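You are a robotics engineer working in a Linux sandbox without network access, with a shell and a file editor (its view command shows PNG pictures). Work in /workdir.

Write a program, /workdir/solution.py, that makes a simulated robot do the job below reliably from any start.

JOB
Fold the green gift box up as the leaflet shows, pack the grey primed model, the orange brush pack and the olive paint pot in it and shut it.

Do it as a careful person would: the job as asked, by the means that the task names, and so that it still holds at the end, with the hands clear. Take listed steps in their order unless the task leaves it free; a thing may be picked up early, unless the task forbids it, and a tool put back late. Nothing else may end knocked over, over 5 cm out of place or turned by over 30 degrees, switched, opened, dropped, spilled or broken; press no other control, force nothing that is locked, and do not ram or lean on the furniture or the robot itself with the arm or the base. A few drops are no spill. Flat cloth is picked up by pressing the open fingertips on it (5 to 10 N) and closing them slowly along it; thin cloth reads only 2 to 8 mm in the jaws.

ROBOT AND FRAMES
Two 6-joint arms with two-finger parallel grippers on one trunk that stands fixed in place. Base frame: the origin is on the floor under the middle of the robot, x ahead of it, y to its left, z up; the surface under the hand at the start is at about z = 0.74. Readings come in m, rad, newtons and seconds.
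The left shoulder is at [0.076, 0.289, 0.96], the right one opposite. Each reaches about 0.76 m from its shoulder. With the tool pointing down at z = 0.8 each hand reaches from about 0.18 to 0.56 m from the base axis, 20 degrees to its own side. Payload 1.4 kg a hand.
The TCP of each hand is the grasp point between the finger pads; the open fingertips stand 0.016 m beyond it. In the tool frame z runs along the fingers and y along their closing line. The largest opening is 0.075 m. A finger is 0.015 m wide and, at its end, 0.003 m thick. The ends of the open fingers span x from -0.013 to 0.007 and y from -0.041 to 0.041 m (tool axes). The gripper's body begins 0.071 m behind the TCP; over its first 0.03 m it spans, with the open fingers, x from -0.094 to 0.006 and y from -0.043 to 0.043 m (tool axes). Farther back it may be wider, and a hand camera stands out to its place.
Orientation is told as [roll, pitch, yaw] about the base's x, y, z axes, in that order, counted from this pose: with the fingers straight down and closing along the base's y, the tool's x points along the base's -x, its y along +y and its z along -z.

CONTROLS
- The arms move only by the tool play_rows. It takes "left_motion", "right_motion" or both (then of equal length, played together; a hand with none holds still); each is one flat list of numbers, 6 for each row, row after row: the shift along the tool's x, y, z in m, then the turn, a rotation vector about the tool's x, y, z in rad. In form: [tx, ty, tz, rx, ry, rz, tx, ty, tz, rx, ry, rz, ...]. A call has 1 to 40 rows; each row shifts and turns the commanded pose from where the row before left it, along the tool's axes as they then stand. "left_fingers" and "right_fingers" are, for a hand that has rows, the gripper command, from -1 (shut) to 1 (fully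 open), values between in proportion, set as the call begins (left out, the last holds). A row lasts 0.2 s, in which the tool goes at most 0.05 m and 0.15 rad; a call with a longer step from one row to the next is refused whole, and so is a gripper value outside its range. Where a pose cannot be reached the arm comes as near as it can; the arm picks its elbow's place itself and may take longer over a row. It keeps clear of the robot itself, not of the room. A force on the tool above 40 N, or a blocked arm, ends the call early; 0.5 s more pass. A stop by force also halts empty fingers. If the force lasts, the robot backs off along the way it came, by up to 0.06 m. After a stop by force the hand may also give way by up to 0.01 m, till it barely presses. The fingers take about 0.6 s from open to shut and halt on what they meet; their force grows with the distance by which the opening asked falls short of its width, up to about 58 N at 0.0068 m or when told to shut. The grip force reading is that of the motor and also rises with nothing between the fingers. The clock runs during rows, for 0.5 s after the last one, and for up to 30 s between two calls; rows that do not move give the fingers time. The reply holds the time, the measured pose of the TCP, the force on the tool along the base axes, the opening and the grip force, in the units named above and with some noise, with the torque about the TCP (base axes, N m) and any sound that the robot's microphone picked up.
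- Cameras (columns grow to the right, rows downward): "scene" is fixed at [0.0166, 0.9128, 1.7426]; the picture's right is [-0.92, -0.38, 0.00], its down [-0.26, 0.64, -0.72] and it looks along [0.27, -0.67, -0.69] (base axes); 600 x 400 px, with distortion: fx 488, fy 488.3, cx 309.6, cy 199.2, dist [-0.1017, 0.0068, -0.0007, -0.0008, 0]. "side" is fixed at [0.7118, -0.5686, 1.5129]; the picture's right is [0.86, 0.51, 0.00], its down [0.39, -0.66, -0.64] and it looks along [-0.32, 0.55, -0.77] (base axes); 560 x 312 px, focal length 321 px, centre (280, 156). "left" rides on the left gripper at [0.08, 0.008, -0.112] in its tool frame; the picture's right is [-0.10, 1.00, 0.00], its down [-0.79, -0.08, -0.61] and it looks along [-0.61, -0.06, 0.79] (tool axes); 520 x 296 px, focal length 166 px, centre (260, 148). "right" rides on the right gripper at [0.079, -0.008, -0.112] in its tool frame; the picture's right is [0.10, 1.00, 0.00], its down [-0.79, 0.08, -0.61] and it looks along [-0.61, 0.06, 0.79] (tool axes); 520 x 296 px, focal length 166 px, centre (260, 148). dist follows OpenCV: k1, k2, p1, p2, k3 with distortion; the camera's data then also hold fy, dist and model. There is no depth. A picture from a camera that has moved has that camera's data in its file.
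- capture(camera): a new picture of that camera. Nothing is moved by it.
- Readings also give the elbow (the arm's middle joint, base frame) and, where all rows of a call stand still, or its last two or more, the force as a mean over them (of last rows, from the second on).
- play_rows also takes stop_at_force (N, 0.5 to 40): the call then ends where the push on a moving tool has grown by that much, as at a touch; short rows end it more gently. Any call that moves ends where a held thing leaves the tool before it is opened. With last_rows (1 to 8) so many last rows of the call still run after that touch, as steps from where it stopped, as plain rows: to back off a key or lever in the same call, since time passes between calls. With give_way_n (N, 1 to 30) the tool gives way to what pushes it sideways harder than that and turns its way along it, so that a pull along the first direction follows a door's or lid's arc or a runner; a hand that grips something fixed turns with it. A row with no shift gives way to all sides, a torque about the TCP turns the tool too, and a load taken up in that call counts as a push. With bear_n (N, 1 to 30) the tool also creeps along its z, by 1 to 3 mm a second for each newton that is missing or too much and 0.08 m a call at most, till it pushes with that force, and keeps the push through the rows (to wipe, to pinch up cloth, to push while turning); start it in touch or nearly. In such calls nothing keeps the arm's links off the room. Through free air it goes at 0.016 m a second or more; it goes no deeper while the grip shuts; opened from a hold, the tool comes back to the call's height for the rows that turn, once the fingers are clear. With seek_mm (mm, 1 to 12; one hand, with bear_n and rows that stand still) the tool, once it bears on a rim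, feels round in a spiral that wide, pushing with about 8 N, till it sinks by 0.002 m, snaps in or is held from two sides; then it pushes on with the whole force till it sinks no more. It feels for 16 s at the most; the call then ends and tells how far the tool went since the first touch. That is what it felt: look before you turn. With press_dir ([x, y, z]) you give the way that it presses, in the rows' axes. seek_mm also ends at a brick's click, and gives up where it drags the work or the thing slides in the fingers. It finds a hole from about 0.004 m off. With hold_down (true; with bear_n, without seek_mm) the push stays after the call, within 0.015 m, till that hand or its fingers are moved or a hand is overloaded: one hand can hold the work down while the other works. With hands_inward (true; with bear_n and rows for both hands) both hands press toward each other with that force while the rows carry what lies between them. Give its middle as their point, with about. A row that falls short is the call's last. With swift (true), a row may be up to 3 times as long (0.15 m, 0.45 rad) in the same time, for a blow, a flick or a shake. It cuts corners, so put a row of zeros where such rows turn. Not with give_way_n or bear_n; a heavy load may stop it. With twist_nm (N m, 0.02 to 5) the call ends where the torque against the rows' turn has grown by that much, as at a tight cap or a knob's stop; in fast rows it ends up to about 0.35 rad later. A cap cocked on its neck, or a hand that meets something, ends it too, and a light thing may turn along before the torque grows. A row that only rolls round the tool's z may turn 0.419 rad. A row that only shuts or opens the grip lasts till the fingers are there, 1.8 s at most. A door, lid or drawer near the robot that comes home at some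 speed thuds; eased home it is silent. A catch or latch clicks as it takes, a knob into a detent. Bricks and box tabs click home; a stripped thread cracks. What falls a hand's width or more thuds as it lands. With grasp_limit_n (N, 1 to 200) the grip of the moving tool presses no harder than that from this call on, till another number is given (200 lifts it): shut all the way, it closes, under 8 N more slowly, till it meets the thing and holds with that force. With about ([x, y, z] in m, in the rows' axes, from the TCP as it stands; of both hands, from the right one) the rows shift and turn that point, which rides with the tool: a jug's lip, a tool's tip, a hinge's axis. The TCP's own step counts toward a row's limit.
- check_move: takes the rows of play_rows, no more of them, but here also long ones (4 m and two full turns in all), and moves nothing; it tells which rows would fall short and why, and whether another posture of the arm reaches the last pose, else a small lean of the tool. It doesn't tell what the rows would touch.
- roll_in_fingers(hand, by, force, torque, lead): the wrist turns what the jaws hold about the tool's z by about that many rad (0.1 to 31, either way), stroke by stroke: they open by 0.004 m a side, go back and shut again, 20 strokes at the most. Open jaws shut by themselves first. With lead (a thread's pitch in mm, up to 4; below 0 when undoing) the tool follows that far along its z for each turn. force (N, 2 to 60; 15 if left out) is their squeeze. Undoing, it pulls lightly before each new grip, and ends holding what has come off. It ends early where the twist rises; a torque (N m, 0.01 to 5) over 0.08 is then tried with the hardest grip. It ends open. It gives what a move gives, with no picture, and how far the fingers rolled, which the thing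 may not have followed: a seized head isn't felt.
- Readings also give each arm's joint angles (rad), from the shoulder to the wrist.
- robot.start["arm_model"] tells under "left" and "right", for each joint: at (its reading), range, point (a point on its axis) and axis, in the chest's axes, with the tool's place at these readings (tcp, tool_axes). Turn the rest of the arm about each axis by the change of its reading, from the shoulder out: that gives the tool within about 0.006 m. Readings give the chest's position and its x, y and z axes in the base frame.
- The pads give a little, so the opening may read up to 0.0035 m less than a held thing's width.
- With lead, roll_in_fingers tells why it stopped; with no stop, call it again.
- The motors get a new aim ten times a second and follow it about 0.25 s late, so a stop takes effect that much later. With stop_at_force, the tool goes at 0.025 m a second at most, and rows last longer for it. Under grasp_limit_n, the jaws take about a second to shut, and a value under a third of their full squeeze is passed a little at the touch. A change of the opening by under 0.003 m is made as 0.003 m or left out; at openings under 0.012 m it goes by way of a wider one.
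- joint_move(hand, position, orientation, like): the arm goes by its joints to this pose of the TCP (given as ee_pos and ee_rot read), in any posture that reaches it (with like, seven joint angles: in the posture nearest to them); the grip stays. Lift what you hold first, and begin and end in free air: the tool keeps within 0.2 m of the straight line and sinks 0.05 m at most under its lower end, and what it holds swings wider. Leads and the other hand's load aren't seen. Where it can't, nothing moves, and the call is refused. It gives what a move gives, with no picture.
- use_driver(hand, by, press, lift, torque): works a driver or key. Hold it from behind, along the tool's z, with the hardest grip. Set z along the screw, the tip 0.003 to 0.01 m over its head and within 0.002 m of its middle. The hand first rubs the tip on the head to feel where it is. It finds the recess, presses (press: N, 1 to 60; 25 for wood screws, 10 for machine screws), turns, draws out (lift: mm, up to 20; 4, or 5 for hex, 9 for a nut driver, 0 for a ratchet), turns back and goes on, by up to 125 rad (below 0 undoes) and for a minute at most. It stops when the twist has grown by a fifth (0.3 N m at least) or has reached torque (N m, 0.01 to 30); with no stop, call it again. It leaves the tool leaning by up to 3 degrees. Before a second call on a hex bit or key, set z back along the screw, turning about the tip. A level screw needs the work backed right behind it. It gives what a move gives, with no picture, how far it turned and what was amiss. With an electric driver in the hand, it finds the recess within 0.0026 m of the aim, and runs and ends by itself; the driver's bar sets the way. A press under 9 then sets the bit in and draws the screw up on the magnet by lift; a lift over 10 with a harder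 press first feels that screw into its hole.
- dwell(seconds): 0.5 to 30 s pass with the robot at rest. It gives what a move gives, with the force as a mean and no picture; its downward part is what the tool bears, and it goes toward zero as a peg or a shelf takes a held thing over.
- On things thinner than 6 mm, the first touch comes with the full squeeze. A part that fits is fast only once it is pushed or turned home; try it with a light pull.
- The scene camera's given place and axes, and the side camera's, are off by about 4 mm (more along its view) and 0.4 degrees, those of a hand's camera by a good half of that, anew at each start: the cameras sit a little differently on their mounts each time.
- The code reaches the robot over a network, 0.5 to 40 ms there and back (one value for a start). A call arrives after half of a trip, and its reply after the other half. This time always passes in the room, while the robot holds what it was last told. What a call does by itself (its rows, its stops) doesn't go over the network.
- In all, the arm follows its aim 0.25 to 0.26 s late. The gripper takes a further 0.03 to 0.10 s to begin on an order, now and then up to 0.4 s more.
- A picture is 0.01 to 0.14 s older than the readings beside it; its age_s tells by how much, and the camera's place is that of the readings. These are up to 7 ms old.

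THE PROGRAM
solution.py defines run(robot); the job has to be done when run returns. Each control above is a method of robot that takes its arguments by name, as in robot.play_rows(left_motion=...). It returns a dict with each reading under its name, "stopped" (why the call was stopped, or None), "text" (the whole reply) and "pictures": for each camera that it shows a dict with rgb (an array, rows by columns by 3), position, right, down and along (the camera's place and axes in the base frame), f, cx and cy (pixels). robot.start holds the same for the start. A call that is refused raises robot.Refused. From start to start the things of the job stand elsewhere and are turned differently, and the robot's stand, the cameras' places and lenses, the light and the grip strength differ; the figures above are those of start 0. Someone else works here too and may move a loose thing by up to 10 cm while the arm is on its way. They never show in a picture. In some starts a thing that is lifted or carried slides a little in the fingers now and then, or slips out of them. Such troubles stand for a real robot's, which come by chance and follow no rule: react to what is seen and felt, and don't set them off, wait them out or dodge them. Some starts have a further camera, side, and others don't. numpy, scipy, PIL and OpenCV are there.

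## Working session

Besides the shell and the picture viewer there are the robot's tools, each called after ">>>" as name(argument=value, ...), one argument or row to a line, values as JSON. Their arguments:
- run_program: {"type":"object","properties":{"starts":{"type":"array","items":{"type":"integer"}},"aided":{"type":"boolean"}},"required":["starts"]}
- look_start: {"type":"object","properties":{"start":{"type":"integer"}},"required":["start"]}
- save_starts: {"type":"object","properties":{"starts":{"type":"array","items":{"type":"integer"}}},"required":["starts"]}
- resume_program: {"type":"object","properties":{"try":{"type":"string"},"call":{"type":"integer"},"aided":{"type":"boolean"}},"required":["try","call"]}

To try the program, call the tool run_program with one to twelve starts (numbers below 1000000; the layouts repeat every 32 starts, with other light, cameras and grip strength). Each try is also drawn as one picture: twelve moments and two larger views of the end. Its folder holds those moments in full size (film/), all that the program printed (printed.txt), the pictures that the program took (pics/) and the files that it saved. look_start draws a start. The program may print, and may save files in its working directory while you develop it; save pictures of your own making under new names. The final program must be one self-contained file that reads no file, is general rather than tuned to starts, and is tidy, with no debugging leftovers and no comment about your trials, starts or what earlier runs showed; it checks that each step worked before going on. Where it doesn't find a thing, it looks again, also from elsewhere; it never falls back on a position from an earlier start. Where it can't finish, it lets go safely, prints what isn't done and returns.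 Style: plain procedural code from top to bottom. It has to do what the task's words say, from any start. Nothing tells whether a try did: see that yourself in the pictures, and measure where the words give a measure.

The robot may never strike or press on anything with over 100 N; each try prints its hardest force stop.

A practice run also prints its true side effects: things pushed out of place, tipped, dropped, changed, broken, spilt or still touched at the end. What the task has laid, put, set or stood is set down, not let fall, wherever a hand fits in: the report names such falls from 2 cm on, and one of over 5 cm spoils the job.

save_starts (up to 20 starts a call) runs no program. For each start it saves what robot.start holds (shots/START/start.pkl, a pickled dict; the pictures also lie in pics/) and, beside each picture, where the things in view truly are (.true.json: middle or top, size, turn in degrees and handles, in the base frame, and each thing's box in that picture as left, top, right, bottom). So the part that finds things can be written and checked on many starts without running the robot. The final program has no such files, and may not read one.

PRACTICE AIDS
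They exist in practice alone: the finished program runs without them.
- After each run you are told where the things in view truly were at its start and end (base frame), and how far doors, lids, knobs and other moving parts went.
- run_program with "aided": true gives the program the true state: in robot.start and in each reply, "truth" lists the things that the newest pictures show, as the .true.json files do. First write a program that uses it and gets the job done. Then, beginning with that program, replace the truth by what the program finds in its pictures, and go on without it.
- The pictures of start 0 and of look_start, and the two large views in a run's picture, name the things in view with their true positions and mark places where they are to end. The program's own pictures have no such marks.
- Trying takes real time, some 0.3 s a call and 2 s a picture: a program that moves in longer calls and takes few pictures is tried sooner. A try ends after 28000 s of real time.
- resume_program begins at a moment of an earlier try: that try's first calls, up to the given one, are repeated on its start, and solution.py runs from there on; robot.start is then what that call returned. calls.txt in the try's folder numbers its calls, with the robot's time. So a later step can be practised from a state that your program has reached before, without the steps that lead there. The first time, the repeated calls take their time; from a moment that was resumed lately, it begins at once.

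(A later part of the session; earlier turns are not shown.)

```bash
cd /workdir; cat src/e_move.py src/f_jobs.py
```

```text
# ---------------------------------------------------------------- moving

def rows_through(starts, goals, speed):
    """Rows that lead the commands of one or both arms through lists of joint angles; speed is in m a row."""
    rows, now = {hand: [] for hand in goals}, dict(starts)
    for k, pace in enumerate(np.broadcast_to(speed, max(len(g) for g in goals.values()))):
        ends, count = {hand: g[min(k, len(g) - 1)] for hand, g in goals.items()}, 1
        for hand, end in ends.items():
            p, R = forward(hand, np.linspace(now[hand], end, 9))
            count = max(count, 8 * length(np.diff(p, axis=0)).max() / pace, 8 * Rotation.from_matrix(inverse(R[:-1]) @ R[1:]).magnitude().max() / 0.14)
        for hand, end in ends.items():
            p, R = forward(hand, np.linspace(now[hand], end, int(np.ceil(count)) + 1))
            rows[hand] += np.c_[apply(inverse(R[:-1]), np.diff(p, axis=0)), Rotation.from_matrix(inverse(R[:-1]) @ R[1:]).as_rotvec()].tolist()
            now[hand] = end
    return rows


def play(S, goals, speed=0.02, still=0, jaws=None, **options):
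    """Moves one or both arms through lists of joint angles, with the jaws set to this opening as they begin."""
    rows = {hand: r + [[0.0] * 6] * still for hand, r in rows_through(S.command, goals, speed).items()}
    for hand in goals:
        S.command[hand] = goals[hand][-1]
        if jaws is not None:
            options[hand + '_fingers'] = float(np.clip(jaws / 0.0375 - 1, -1, 1))
    for k in range(0, len(rows[hand]), 40):
        S.reply = S.robot.play_rows(**{h + '_motion': sum(r[k:k + 40], []) for h, r in rows.items()}, **options)
        S.sounds += str(S.reply.get('heard', ''))
        trouble = S.reply['stopped'] or next((f'{key}: {value}' for key, value in S.reply.items() if 'out of reach' in key), None)
        if trouble:
            S.adrift.update(goals)
            raise Miss(trouble)


def settle(S, hand):
    """Makes the arm's command known again, by a move of its joints to where it stands."""
    p, R = read_pose(S, hand)
    yaw, pitch, roll = Rotation.from_matrix(R @ DOWNWARD).as_euler('ZYX')
    S.command[hand] = read_joints(S, hand)
    try:
        S.reply = S.robot.joint_move(hand=hand, position=p.tolist(), orientation=[roll, pitch, yaw], like=S.reply[hand + '_joint angles'])
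        S.adrift.discard(hand)
    except S.robot.Refused:
        S.adrift.add(hand)


def wait(S, seconds):
    S.reply = S.robot.dwell(seconds=seconds)


def arm_now(S, hand):
    return balls(hand, np.array([S.command[hand], read_joints(S, hand) + S.offset[hand]]), width(S, hand)).reshape(-1, 4)


def obstacles(S, hand):
    return np.concatenate([spheres(standing(card_points(S.box, S.folds)), 0.004), arm_now(S, OTHER[hand]) + [0, 0, 0, 0.012], *item_spheres(S)])


def air(S, hand, q, opening, things):
    """How much free air there is round a hand at these joint angles."""
    b = balls(hand, q + S.offset[hand], opening)
    return np.min([gap(b, things), wall_gap(S, b), body_gap(hand, b) + 0.005, (b[..., 2] - b[..., 3]).min(-1) - TABLE - 0.01], 0)


def route(S, hand, goal, jaws=None, load=NOTHING, **options):
    """Moves a hand through free air to these joint angles, round the card, the things and the other arm; load is a held thing in the tool frame."""
    things, start, opening, random = obstacles(S, hand), S.command[hand], max(width(S, hand), jaws or 0), np.random.default_rng(0)

    def cost(vias):
        knots = np.r_[[start], vias, [goal]]
        path = np.concatenate([np.linspace(a, b, int(np.abs(b - a).max() / 0.06) + 2) for a, b in zip(knots, knots[1:])])
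        room, (tcp, R) = air(S, hand, path, opening, things), forward(hand, path + S.offset[hand])
        if len(load):
            b = np.dstack([tcp[:, None] + load[:, :3] @ inverse(R), np.tile(load[:, 3], (len(path), 1))])
            room = np.minimum(room, np.minimum(gap(b, things), wall_gap(S, b))) + 0.015
        need = np.min([0.03 + 0 * room, room[0] + 0.2 * length(tcp - tcp[0]), room[-1] + 0.2 * length(tcp - tcp[-1])], 0)
        lack = np.maximum(need - room, 0)
        return (lack ** 2).sum() * 4000 + length(np.diff(knots, axis=0)).sum() + 100 * np.maximum(0.04 - joint_room(vias), 0).sum(), lack.max()

    def shifted(q, back, rise):
        p, R = forward(hand, q)
        other = backward(hand, p - back * R[:, 2] + max(TABLE + rise - p[2], 0) * UP, R)
        return other if joint_room(other) > 0.04 else q

    ends = [(0, 0), (0.04, 0), (0, 0.09), (0, 0.14), (0.08, 0.2)]
    best = min([np.array([shifted(start, *a), shifted(goal, *b)]) for a in ends for b in ends], key=lambda vias: cost(vias)[0])
    least = cost(best)
    for k in range(300):
        if least[1] < 0.004:
            break
        trial = best + random.normal(0, (0.12 if len(load) else 0.35) * 0.994 ** k, (2, 6)) * (random.random((2, 6)) < 0.4)
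        outcome = cost(trial)
        if outcome[0] < least[0]:
            best, least = trial, outcome
    play(S, {hand: [*best, goal]}, 0.02 if len(load) else 0.045, jaws=jaws, **options)


def home(hand):
    return backward(hand, np.array([0.27, 0.42 * SIDE[hand], 1.0]), turn(1, -0.25) @ DOWNWARD)


def camera_joints(S, hand, eye, target, heading):
    """Joint angles that put a hand's camera at eye, with target in the clear part of its picture; heading is where the picture's foot points."""
    ahead = (target - eye) / length(target - eye)[..., None]
    across = np.cross(ahead, -turn(2, heading)[..., 0])
    across /= length(across)[..., None]
    R = np.stack([np.cross(across, ahead), across, ahead], -1) @ turn(1, 0.42)
    return backward(hand, eye - R @ S.mount[hand][0], R) - S.offset[hand]


def view_from(S, hand, eye, target, heading):
    """A list with a view of the table at target from as near to this place and heading (degrees) as is free; empty if nothing near is."""
    changes = np.stack(grid(np.arange(-0.2, 0.11, 0.04), np.arange(-0.36, 0.37, 0.04), (-0.04, 0, 0.04), (0, -20, 20, -40, 40)), 1)
    changes = changes[np.argsort(length(changes * [1, 1, 1.2, 0.003]))]
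    q = camera_joints(S, hand, eye + changes[:, :3], np.r_[target[:2], TABLE], np.radians(heading + changes[:, 3]))
    q = q[joint_room(q) > 0.1][:200]
    free = q[air(S, hand, q, 0.0, obstacles(S, hand)) > 0.035]
    if len(free):
        route(S, hand, free[0], 0.0, still=2, grasp_limit_n=200)
    return [take_view(S, hand) for _ in free[:1]]


def joints_of(S, way, steps):
    """The joint readings and commands for these steps of a way, where the box, or the item that the way is for, now stands."""
    return aim(S, way.hand, *[a[list(steps)] for a in moved(way.poses, way.box, S.box if way.at is None else way.at)])


def follow(S, way, steps, speed=0.02, fix=0, **options):
    """Plays steps of a way; fix is how often the joints' friction is then made up for."""
    rest, command = joints_of(S, way, steps)
    play(S, {way.hand: command}, speed, **options)
    for _ in range(fix):
        play(S, {way.hand: [S.command[way.hand] + 0.7 * (rest[-1] - read_joints(S, way.hand))]}, speed)


def together(S, parts, speed=0.015, **options):
    """Plays steps of two ways at once; parts has each way with its steps."""
    play(S, {way.hand: joints_of(S, way, steps)[1] for way, steps in parts}, speed, **options)


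def steer(S, parts, speed=0.008):
    """Like together, but after each move the hands make up for how far they have fallen short, and keep that up from then on."""
    for k in np.repeat(range(len(parts[0][1])), 2):
        aims = [(way, *joints_of(S, way, [steps[k]])) for way, steps in parts]
        play(S, {way.hand: command + way.extra for way, _, command in aims}, speed, still=1)
        for way, rest, _ in aims:
            way.extra += 0.6 * (rest[0] - read_joints(S, way.hand))
            way.extra /= max(1, length(np.diff(forward(way.hand, rest + [0 * way.extra, way.extra])[0], axis=0))[0] / 0.035)


def make_room(S, way):
    """Sends the other hand away if it is near where this way leads."""
    other = OTHER[way.hand]
    if gap(way.shape.reshape(-1, 4), arm_now(S, other)) < 0.05:
        route(S, other, home(other))


def arrive(S, way, jaws=None):
    route(S, way.hand, joints_of(S, way, [0])[1][0], way.opening if jaws is None else jaws, still=1, grasp_limit_n=200)


def withdraw(S, hand):
    p, R = forward(hand, S.command[hand])
    back = backward(hand, p - 0.05 * R[:, 2] + 0.01 * UP, R)
    if p[2] < TABLE + 0.2 and joint_room(back) > 0.03:
        play(S, {hand: [back]}, 0.015)
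    route(S, hand, home(hand))


def let_go(S):
    """After a mishap: takes the load off both hands, opens them a little and draws them back."""
    for attempt in range(5):
        try:
            for hand in SIDE:
                if hand in S.adrift:
                    settle(S, hand)
                if attempt == 0:
                    play(S, {hand: [read_joints(S, hand)]}, 0.02, 3, min(width(S, hand) + 0.016, 0.075), grasp_limit_n=200)
            for hand in list(SIDE)[::(-1) ** attempt]:
                withdraw(S, hand)
            if not S.adrift:
                return
        except Miss:
            continue
def sweep_job(S):
    def edge(roll, push, lift, out=48):
        return step(out, -1.4, -10 - roll / 2, (-push, lift), 22, folds={'roll': roll, 'near side': roll})
    steps = [step(60, 40, -10, finger=22), step(60, 7, -10, finger=22), step(60, -1.4, -10, (0, -3), 22), step(48, -1.4, -10, (-7, -2), 22)]
    steps += [edge(roll, 7, 1.4 * min(1, roll / 12)) for roll in (1, 6, 12, 20, 30, 40, 48, 56)]
    steps += [edge(45, 7, 0.3), edge(35, 5, 0.3), edge(26, 4, 0.3), edge(24, 0, 0, 73)]
    tipped = [{**S.folds, 'roll': roll, 'near side': roll} for roll in (20, 40, 58)]
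    work = crease_ways(S, 'far side', steps, (0, -20, 20, -40, 40), range(-24, 25, 12), 0.044)
    aid = hold_ways(S, [(-104.4, y) for y in (0, -30, 30)], (3.5, 0, -17), states=tipped)
    return job([work], [aid], in_line=(1, 0.021))


def fold_steps(name, radius, first):
    up = [polar(angle, radius, push=(0, -3 - 2 * (angle > 100)), folds={name: angle}) for angle in (first, 72, 90, 108, 125)]
    down = [polar(angle, radius, push=(0, -2), folds={name: angle}) for angle in (108, 90, 72)]
    return up + down + [polar(72, radius, back=55, folds={name: 70})]


def far_side_job(S, hands=SIDE):
    steps = [step(62, 45, -35, finger=27), step(62, 5, -35, finger=27), step(34, 0, -35, (-1, -2), 27)] + fold_steps('far side', 21, 55)
    return job([crease_ways(S, 'far side', steps, (0, -20, 20, -40, 40), opening=0.055, hands=hands)])


def near_side_job(S):
    work = []
    for tilt in (-40, -34, -28):
        steps = [step(62, 40, tilt, finger=21), step(62, 7, tilt, finger=21), step(62, -1.4, tilt, (0, -3), 21), step(30, -1.4, tilt, (-4, -3), 21),
                 step(28, -1.4, tilt, (-2, -3), 5)] + fold_steps('near side', 34, 90 + tilt)
        work.append(crease_ways(S, 'near side', steps, (0, -25, 25, -50, 50), opening=0.036))
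        work[-1].cost += (tilt + 40) / 30
    return job(work)


def press_job(S, name):
    def onto(angle, radius, *push):
        return polar(angle, radius, 0, push=push, finger=-3, folds={name: angle})
    steps = [step(50, 74, finger=-3), step(45, 29, finger=-3), onto(100, 33, -3, 0), onto(125, 34, -4, -4), onto(138, 35, -4, -9), onto(149, 35, -4, -13),
             onto(138, 35, -2, -5), onto(115, 34, -1, 0), step(20, 34, finger=-3), step(20, 74, finger=-3)]
    aid = hold_ways(S, [(x, y) for x in (0, -40, 40) for y in (-100, 100, -150, 160)], PANELS[name].axes @ [2, 0, -14])
    return job([crease_ways(S, name, steps, (0, -20, 20), range(-24, 25, 12), 0.0)], [aid])


def ear_job(S, name, top):
    now, side = S.folds[name], {PANELS[name].parent: 88}
    first, rest = max(now + 10, 10), 0.6 * top + 4
    def at(angle, radius=36, **more):
        return polar(angle, radius, folds={name: angle, **side}, **more)
    middle = (first + now) / 2
    steps = [polar(middle, 38, first - 90, back=back) for back in (50, 0)]
    steps += [at(angle) for angle in np.linspace(first, top, 5)] + [at((top + rest) / 2), at(rest), at(rest, back=50)]
    work = crease_ways(S, name, steps, [0], [s * a for s in (1, -1) for a in (90, 78, 102, 66, 114)], 0.04, best_lean=90)
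    aid = hold_ways(S, [(x, y) for x in (0, -60, 60) for y in (-40, 40, -150, 160)], (0, 0, -12))
    aid.cost += 4 * length(aid.spot / 1000 - PANELS[name].crease[:2])
    return job([keep_off_card(S, work, range(2, 7), [name])], [aid])


def front_job(S):
    def link(wall, inner, *push, roll=0):
        folds = {'front wall': wall, 'wall top': inner - wall, 'roll': roll}
        return step(49 * cos(wall) + 25 * cos(inner), 49 * sin(wall) + 25 * sin(inner), inner - 90, push or (0, 0), folds=folds)
    steps = [step(125, 69, -46, finger=28), step(115, 13, -46, finger=28), step(80, 13, -46, finger=28), step(78, 13, -46),
             link(25, 55, 0, 3), link(50, 70, -4, 3), link(75, 80, -5, 1), link(90, 88, -5, 0), link(80, 85), link(58, 78), link(58, 78)]
    steps[-1].back = 0.06
    work = crease_ways(S, 'front wall', steps, [-50], opening=0.05)
    steps = [step(10, 79, -3), polar(87, 26, -3), step(0, 70, -3), step(1, 40, -2, (0, -5)), step(1, 26, -2, (0, -8), along=4),
             step(1, 26, -2, (0, -8), along=5), polar(90, 26, 2), step(0, 79)]
    aid = crease_ways(S, 'near side', steps, (-15, -30, 0, 15), opening=0.02)
    return job([work], [aid], (slice(2, 9), slice(2, 6)))


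def upright_job(S, name, angle):
    steps = [polar(90, 28, back=50), polar(90, 28), polar(angle, 28, folds={name: angle})]
    return job([keep_off_card(S, crease_ways(S, name, steps, (0, -20, 20)), [1], [name], 0.04)])


def roll_job(S):
    def upon(angle, radius, normal, toward):
        c, s = cos(angle), sin(angle)
        return step(-radius * s + 1.4 * c, 49 + radius * c + 1.4 * s, 0, (toward * s - normal * c, -normal * s - toward * c), -29)
    steps = [step(85, 119, finger=-29), step(85, 65, finger=-29), step(40, 71, 0, (-1, 0), -29), upon(0, 36, 3, 0), upon(25, 32, 5, 1.5),
             upon(45, 24, 7, 3), upon(65, 18, 10, 3), upon(85, 17, 13, 2), upon(100, 17, 17, 0), step(-16, 43, 0, (2, -24), -29),
             step(-16, 24, 0, (3, -8), -29), step(-3, 17, 0, (0, -4)), step(-3, 11, 0, (0, -20)), step(-3, 11), step(-3, 63),
             step(-6, 61), step(-6, 51, 0, (0, -10)), step(-6, 51, 0, (0, -20)), step(-6, 51, 0, (0, -30)), step(-6, 51), step(-3, 90)]
    work = crease_ways(S, 'front wall', steps, (0, -12, 12), range(-24, 25, 12), 0.055)
    aid = hold_ways(S, [(x, y) for x in (0, -20, 20) for y in (13, 28, 43)], (0, -2, -18))
    return job([work], [aid], in_line=(0, 0.021))


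def wall_grip(S, steps, shifts=(0, -25, 25)):
    return crease_ways(S, 'front wall', steps, shifts, range(-30, 31, 15), 0.045)


def back_job(S):
    def tray(pitch, push, back=0):
        return step(-3.3, 23, push=(0, -push), back=back, folds={'pitch': pitch})
    def flap(pitch, wall, lid, back=0, push=0):
        return step(19, 0, -90, (3 * push, 1.5 * push), back=back, folds={'pitch': pitch, 'back wall': wall, 'lid': lid})
    aid = wall_grip(S, [tray(0, 0, 60), tray(0, 0), tray(12, 3), tray(25, 3), tray(12, 4), tray(0, 8)])
    steps = [flap(25, 0, 0, 60), flap(25, 0, 0), flap(12, 13, 0)] + [flap(0, wall, 0, push=1) for wall in (25, 45, 70, 91)]
    steps += [flap(0, 93, 0), flap(0, 70, 0), flap(0, 54, 0), flap(0, 54, 0, 50)]
    work = crease_ways(S, 'flap', steps, (0, -30, 30), range(-30, 31, 15), 0.06, own=True)
    return job([work], [aid], (slice(None), [5]))


def twist_job(S, name, first, top, shifts):
    now, wall, rest = S.folds[name], S.folds['back wall'], 0.595 * top + 2
    middle, last, work = (first + now) / 2 if now > 30 else first, max(rest, first - 10), []
    for end in (15, 30, 45, 60, 75):
        steps = [polar(middle, 20, first - 90, back=back) for back in (45, 0)] + [polar(first, 20, folds={name: first})]
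        steps += [polar(angle, 20, folds={name: angle, 'back wall': wall + (end - wall) * share})
                  for angle, share in (((first + top) / 2, 0.5), (top, 1), ((top + rest) / 2, 0.5))]
        steps += [polar(last, 20, folds={name: last}), polar(last, 20, back=45, folds={name: rest})]
        work.append(keep_off_card(S, crease_ways(S, name, steps, shifts, range(-75, 76, 15), 0.03), (2, 3, 4), [name]))
        work[-1].cost += abs(end - wall) / 200
    aid = wall_grip(S, [step(-3.3, 23, back=60), step(-3.3, 23), step(-3.3, 23, push=(0, -8))])
    return job(work, [aid], (slice(None), [2]))


def shut_job(S):
    def edge(inward, up, tilt, *push):
        """A step of the fingertips' leading edge, counted inward from the front wall."""
        return step(7.5 * cos(tilt) - inward, up + 7.5 * sin(tilt), tilt, push or (0, 0))
    def lid(wall, angle, tilt, push, out=122, off=0, finger=0, brace=0):
        wall, angle = max(wall, S.folds['back wall']), max(angle, min(S.folds['lid'], 60))
        a = wall + angle
        return step(out, -3 - off, -tilt - a, (-brace * cos(a), push + brace * sin(a)), finger, folds={'back wall': wall, 'lid': angle})
    def span(angle, tilt, push, brace=0):
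        """One finger on the lid and the other behind the back wall."""
        return lid(90, angle, tilt, push, (73 * cos(tilt) - 0.8 + 3 * cos(angle)) / sin(angle), 0, -37, brace)
    steps = [edge(11, 94, -30), edge(19, 70, -30), edge(19, 59, -30, 0, -3), edge(19, 59, -30, -2, -17), edge(19, 59, -30, 0, -3), edge(17, 64, -30),
             edge(-24, 76, -25), edge(-26, 108, -10), edge(-18, 106, -8), edge(-5, 101, -8), edge(2, 94, -8, -1, -0.3), edge(11, 86, -10, -3, -0.3),
             edge(21, 78, -18, -4.5, 0), edge(19, 68, -28, -4.5, 1), edge(17, 63, -38, -4.5, 2), edge(14, 63, -38, -3, 1), edge(10, 63, -38),
             edge(-20, 70, -32), edge(-30, 120, -20)]
    aid = crease_ways(S, 'front wall', steps, [0], (0, -10, 10, -20, 20), 0.04, flips=[0])
    steps = [lid(0, 0, 58, 0, 175, 22), lid(0, 0, 58, 0, 125, 12), lid(50, 0, 58, 0.5), lid(70, 0, 55, 1), lid(90, 0, 52, 1.5), lid(90, 20, 48, 2),
             lid(90, 38, 45, 2.3, 95), lid(90, 46, 42, 3, 62), lid(90, 46, 42, 3, 60, 0, -37), lid(90, 56, 41, 3, 58, 0, -37), span(63, 40, 3),
             span(63, 40, 2.5, 3), span(66, 40, 4, 4.5), span(73, 40, 8, 4.5), span(79, 38, 10, 4.5), span(84, 34, 10, 3),
             span(88, 30, 10, 1), span(90, 26, 14), span(90, 26, 0), lid(90, 90, 26, 0, 60, 60, -37)]
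    work = crease_ways(S, 'lid', steps, [0], range(-30, 31, 15), 0.07, own=True)
    return job([work], [aid], (slice(0, 6), [3]))
```

```bash
cd /workdir; cat src/k_fold.py src/l_main.py
```

```text
# ---------------------------------------------------------------- folding

SIDES = ('far side', 'near side')
EARS = ('far front ear', 'near front ear', 'far back ear', 'near back ear')


def pin(S, way):
    arrive(S, way)
    glance(S, way.hand)
    follow(S, way, [1], 0.03, fix=1)
    follow(S, way, [2, 3], (0.004, 0.02))


def unpin(S, way):
    follow(S, way, [2, 1, 0], (0.03, 0.01, 0.03))


def grip_card(S, way, k, speed=0.02, still=3):
    follow(S, way, [k], speed, jaws=0, still=still, grasp_limit_n=200)
    if width(S, way.hand) < 0.0008:
        raise Miss('the fingers missed the card')


def release(S, way, jaws):
    play(S, {way.hand: [S.command[way.hand]]}, still=2, jaws=jaws)


def expect(S, name, angle):
    S.creased.add(name)
    S.folds[name] = angle


def fold_over(S, way, name, first):
    """Turns a gripped side up and well past upright, brings it back and lets it go."""
    expect(S, name, 67)
    follow(S, way, range(first, first + 5), 0.012, still=10)
    follow(S, way, range(first + 5, first + 8))
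    release(S, way, 0.04)
    follow(S, way, [first + 8])


def raise_far_side(S):
    """The near side is pinned and the blank tipped up on that crease by its far edge, which then stays up high enough to be gripped."""
    work, aid = prepare(S, 0, sweep_job)
    pin(S, aid)
    arrive(S, work)
    follow(S, work, [1, 2], (0.03, 0.004))
    follow(S, work, range(3, 12), 0.012, still=8)
    follow(S, work, range(12, 16), 0.015)
    expect(S, 'near side', 13)
    for grip in options(S, far_side_job(S, [work.hand]).work, S.box)[:1]:
        follow(S, grip, [0], jaws=grip.opening)
        follow(S, grip, [1], fix=1)
        follow(S, grip, [2], 0.008)
        grip_card(S, grip, 2)
        unpin(S, aid)
        route(S, aid.hand, home(aid.hand))
        fold_over(S, grip, 'far side', 3)


def raise_near_side(S):
    way, = prepare(S, 0, near_side_job)
    arrive(S, way)
    glance(S, way.hand)
    follow(S, way, [1], 0.03, fix=1)
    follow(S, way, [2, 3], (0.004, 0.008))
    grip_card(S, way, 4)
    fold_over(S, way, 'near side', 5)


def press_side(S, name):
    """Presses a side far inward for a while, so that it springs back no further than upright."""
    work, aid = prepare(S, 0, press_job, name)
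    pin(S, aid)
    arrive(S, work)
    follow(S, work, range(1, 6), 0.015, fix=2)
    wait(S, 28)
    expect(S, name, 90)
    for ear in EARS:
        if PANELS[ear].parent == name:
            expect(S, ear, -20)
    follow(S, work, range(6, 10), 0.025)
    unpin(S, aid)


def fold_ear(S, name, top):
    work, aid = prepare(S, 1, ear_job, name, top)
    pin(S, aid)
    arrive(S, work, 0.075 if S.folds[name] < 30 else 0.04)
    glance(S, work.hand)
    follow(S, work, [1])
    grip_card(S, work, 2, 0.006, 2)
    expect(S, name, 0.6 * top)
    follow(S, work, range(3, 7), 0.015, still=2)
    wait(S, 20)
    follow(S, work, [7, 8])
    release(S, work, 0.024)
    follow(S, work, [9], 0.03)
    unpin(S, aid)


def raise_front(S):
    """One hand lifts the box by its near side, so that the other gets a finger under the inner wall and can draw the front wall up."""
    work, aid = prepare(S, 1, front_job)
    arrive(S, aid, 0.045)
    glance(S, aid.hand)
    follow(S, aid, [1])
    grip_card(S, aid, 1)
    follow(S, aid, [2])
    arrive(S, work)
    follow(S, work, [1], fix=1)
    follow(S, work, [2], 0.01)
    grip_card(S, work, 3)
    for name, angle in (('front wall', 56), ('wall top', 5), ('inner wall', 5)):
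        expect(S, name, angle)
    together(S, [(aid, [3, 4]), (work, [4, 5])], still=1)
    together(S, [(aid, [5, 5]), (work, [6, 7])], still=4)
    wait(S, 25)
    follow(S, work, [8, 9])
    release(S, work, 0.04)
    follow(S, work, [10])
    follow(S, aid, [6], still=2)
    release(S, aid, 0.04)
    follow(S, aid, [7])


def straighten(S, name):
    way, = prepare(S, 1, upright_job, name, 94)
    arrive(S, way)
    follow(S, way, [1])
    grip_card(S, way, 2, still=5)
    release(S, way, 0.03)
    follow(S, way, [0])


def roll_in(S):
    """Pushes the front wall upright, rolls the inner wall over the ears, squeezes the two together and presses the tabs into the floor."""
    work, aid = prepare(S, 1, roll_job)
    pin(S, aid)
    arrive(S, work)
    follow(S, work, [1, 2])
    follow(S, work, range(3, 9), 0.01)
    wait(S, 10)
    for name in ('front wall', 'wall top', 'inner wall', 'near front ear', 'far front ear'):
        expect(S, name, 90)
    S.sounds = ''
    follow(S, work, [9], 0.008, still=2)
    follow(S, work, [10], 0.012, still=1)
    follow(S, work, [11], 0.006, jaws=0, grasp_limit_n=24, still=12)
    follow(S, work, [12], 0.01, still=4)
    follow(S, work, [13])
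    release(S, work, 0.02)
    follow(S, work, [14])
    follow(S, work, [15], jaws=0, grasp_limit_n=200, still=2, fix=1)
    for k in (16, 17, 18):
        if 'click' not in S.sounds:
            follow(S, work, [k], 0.01, still=2)
    follow(S, work, [19, 20])
    unpin(S, aid)


def hold_wall(S, way):
    arrive(S, way)
    glance(S, way.hand)
    follow(S, way, [1], fix=1)
    grip_card(S, way, 1)


def leave_wall(S, way):
    follow(S, way, [1])
    release(S, way, 0.035)
    follow(S, way, [0])


def raise_back(S):
    """One hand tips the tray on its front crease, so that the other can take the flap and draw lid and back wall up."""
    work, aid = prepare(S, 1, back_job)
    hold_wall(S, aid)
    follow(S, aid, [2, 3], 0.015, still=2)
    S.folds['pitch'] = 25
    try:
        arrive(S, work, 0.075)
    finally:
        del S.folds['pitch']
    follow(S, work, [1], 0.015)
    grip_card(S, work, 1)
    for name, angle in (('back wall', 42), ('lid', 0), ('flap', 0)):
        expect(S, name, angle)
    together(S, [(aid, [4, 5]), (work, [2, 3])])
    follow(S, work, range(4, 8), still=2)
    wait(S, 25)
    follow(S, work, [8, 9])
    release(S, work, 0.05)
    follow(S, work, [10])
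    leave_wall(S, aid)


def twist(S, name, top, seconds):
    """Grips a wing or the flap and turns it about its crease to top, while the other hand holds the box down."""
    first = 35 if name == 'flap' and S.folds[name] < 25 else min(S.folds[name] + 45, 100)
    work, aid = prepare(S, 2, twist_job, name, first, top, (0, -30, 30) if name == 'flap' else (0, 20, -22))
    hold_wall(S, aid)
    follow(S, aid, [2])
    arrive(S, work, 0.075)
    follow(S, work, [1], still=1)
    grip_card(S, work, 2, 0.004)
    expect(S, name, (0.59 if seconds else 0.5) * top)
    follow(S, work, [3, 4], still=2)
    if seconds:
        wait(S, seconds)
    follow(S, work, [5, 6])
    release(S, work, 0.03)
    follow(S, work, [7])
    leave_wall(S, aid)


def shut(S):
    """One hand brings the lid over and presses it down; the other first holds the box and then pushes the flap in behind the inner wall."""
    work, aid = prepare(S, 2, shut_job)
    arrive(S, aid)
    follow(S, aid, [1], still=2, fix=1)
    follow(S, aid, [2, 3], (0.004, 0.02), still=2)
    arrive(S, work, 0.0)
    ajar = {**S.folds, 'back wall': 90, 'lid': 63}
    for name in ('back wall', 'lid', 'flap', 'near wing', 'far wing', 'near back ear', 'far back ear'):
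        expect(S, name, 90)
    follow(S, work, range(1, 8), 0.012, still=1)
    follow(S, work, [8], 0.012, jaws=0.072, still=1)
    follow(S, aid, range(4, 8), 0.015)
    follow(S, work, [9], 0.006)
    for _ in range(4):
        steer(S, [(work, [10]), (aid, [8])])
        off = flap_offset(S, aid.hand, ajar)
        if abs(off[2]) < 0.012:
            break
        work.poses[0][10:] -= 0.25 * off[2] * UP
    aid.poses[0][9:13] += np.outer((1, 1, 0.9, 0.5), off)
    steer(S, [(aid, [9, 10])])
    steer(S, [(work, range(11, 17)), (aid, range(11, 17))])
    follow(S, aid, [17, 18], 0.015)
    route(S, aid.hand, home(aid.hand), 0.0)
    follow(S, work, [17], 0.012, still=2)
    wait(S, 25)
    follow(S, work, [18, 19], 0.012)
# ---------------------------------------------------------------- the job

def until(S, what, done, action, tries=4, check=look):
    """Does an action, and looks at what came of it, till it has worked."""
    for attempt in range(tries + 1):
        try:
            if attempt and check:
                check(S)
            if done():
                return
            if attempt < tries:
                action()
        except Miss:
            let_go(S)
    raise GiveUp(f'could not {what}')


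def get_ready(S):
    for hand in SIDE:
        settle(S, hand)
    until(S, 'survey the table', lambda: S.surveyed, lambda: survey(S), 2, None)


def clear_table(S):
    until(S, 'set the items aside', lambda: not any(in_the_way(S, name) for name in ITEMS),
          lambda: set_aside(S, [name for name in ITEMS if in_the_way(S, name)]), 12, None)


def place_blank(S):
    rounds = len(S.rounds)
    until(S, 'bring the blank within reach', lambda: len(S.rounds) > rounds, lambda: bring_blank(S), 3, None)


def fold_sides(S):
    until(S, 'raise the far side', lambda: S.folds['far side'] > 45, lambda: raise_far_side(S))
    until(S, 'raise the near side', lambda: S.folds['near side'] > 45, lambda: raise_near_side(S))
    for name in SIDES:
        until(S, 'crease the sides', lambda: S.folds[name] > 84, lambda: press_side(S, name))


def fold_ears(S):
    for name, top, least in zip(EARS, (130, 130, 148, 148), (68, 68, 80, 80)):
        until(S, 'fold the ears in', lambda: S.folds[name] > least, lambda: fold_ear(S, name, top))


def fold_front(S):
    until(S, 'raise the front wall', lambda: S.folds['front wall'] > 45, lambda: raise_front(S))
    for name in SIDES:
        until(S, 'set the sides upright', lambda: S.folds[name] > 85, lambda: straighten(S, name))


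def lock_front(S):
    until(S, 'lock the inner wall', lambda: S.folds['inner wall'] > 75, lambda: roll_in(S))
    for name in ('front wall', 'wall top', 'inner wall', *SIDES, *EARS[:2]):
        S.folds[name] = 90
        S.creased.discard(name)


def fold_back(S):
    until(S, 'raise the back wall', lambda: S.folds['back wall'] > 30, lambda: raise_back(S))


def fold_lid(S):
    for name in ('far wing', 'near wing'):
        until(S, 'fold the wings in', lambda: S.folds[name] > 35, lambda: twist(S, name, 105, 0))
        until(S, 'fold the wings in', lambda: S.folds[name] > 84, lambda: twist(S, name, 152, 20))
    until(S, 'fold the flap in', lambda: S.folds['flap'] > 45, lambda: twist(S, 'flap', 120, 0))


def pack_items(S):
    for name in ITEMS:
        until(S, f'pack the {name}', lambda: is_packed(S, name), lambda: pack(S, name), 8)


def shut_box(S):
    until(S, 'shut the lid', lambda: S.folds['lid'] > 80, lambda: shut(S), 1)


STAGES = (get_ready, clear_table, place_blank, fold_sides, fold_ears, fold_front, lock_front, fold_back, fold_lid, pack_items, shut_box)


def run(robot):
    S = begin(robot)
    for k, stage in enumerate(STAGES):
        try:
            stage(S)
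        except (GiveUp, robot.Refused) as reason:
            print(f'Stopped: {reason}. Not done:', ', '.join(left.__name__.replace('_', ' ') for left in STAGES[k:]))
            break
    else:
        print('The box is folded, packed and shut.')
    let_go(S)
```

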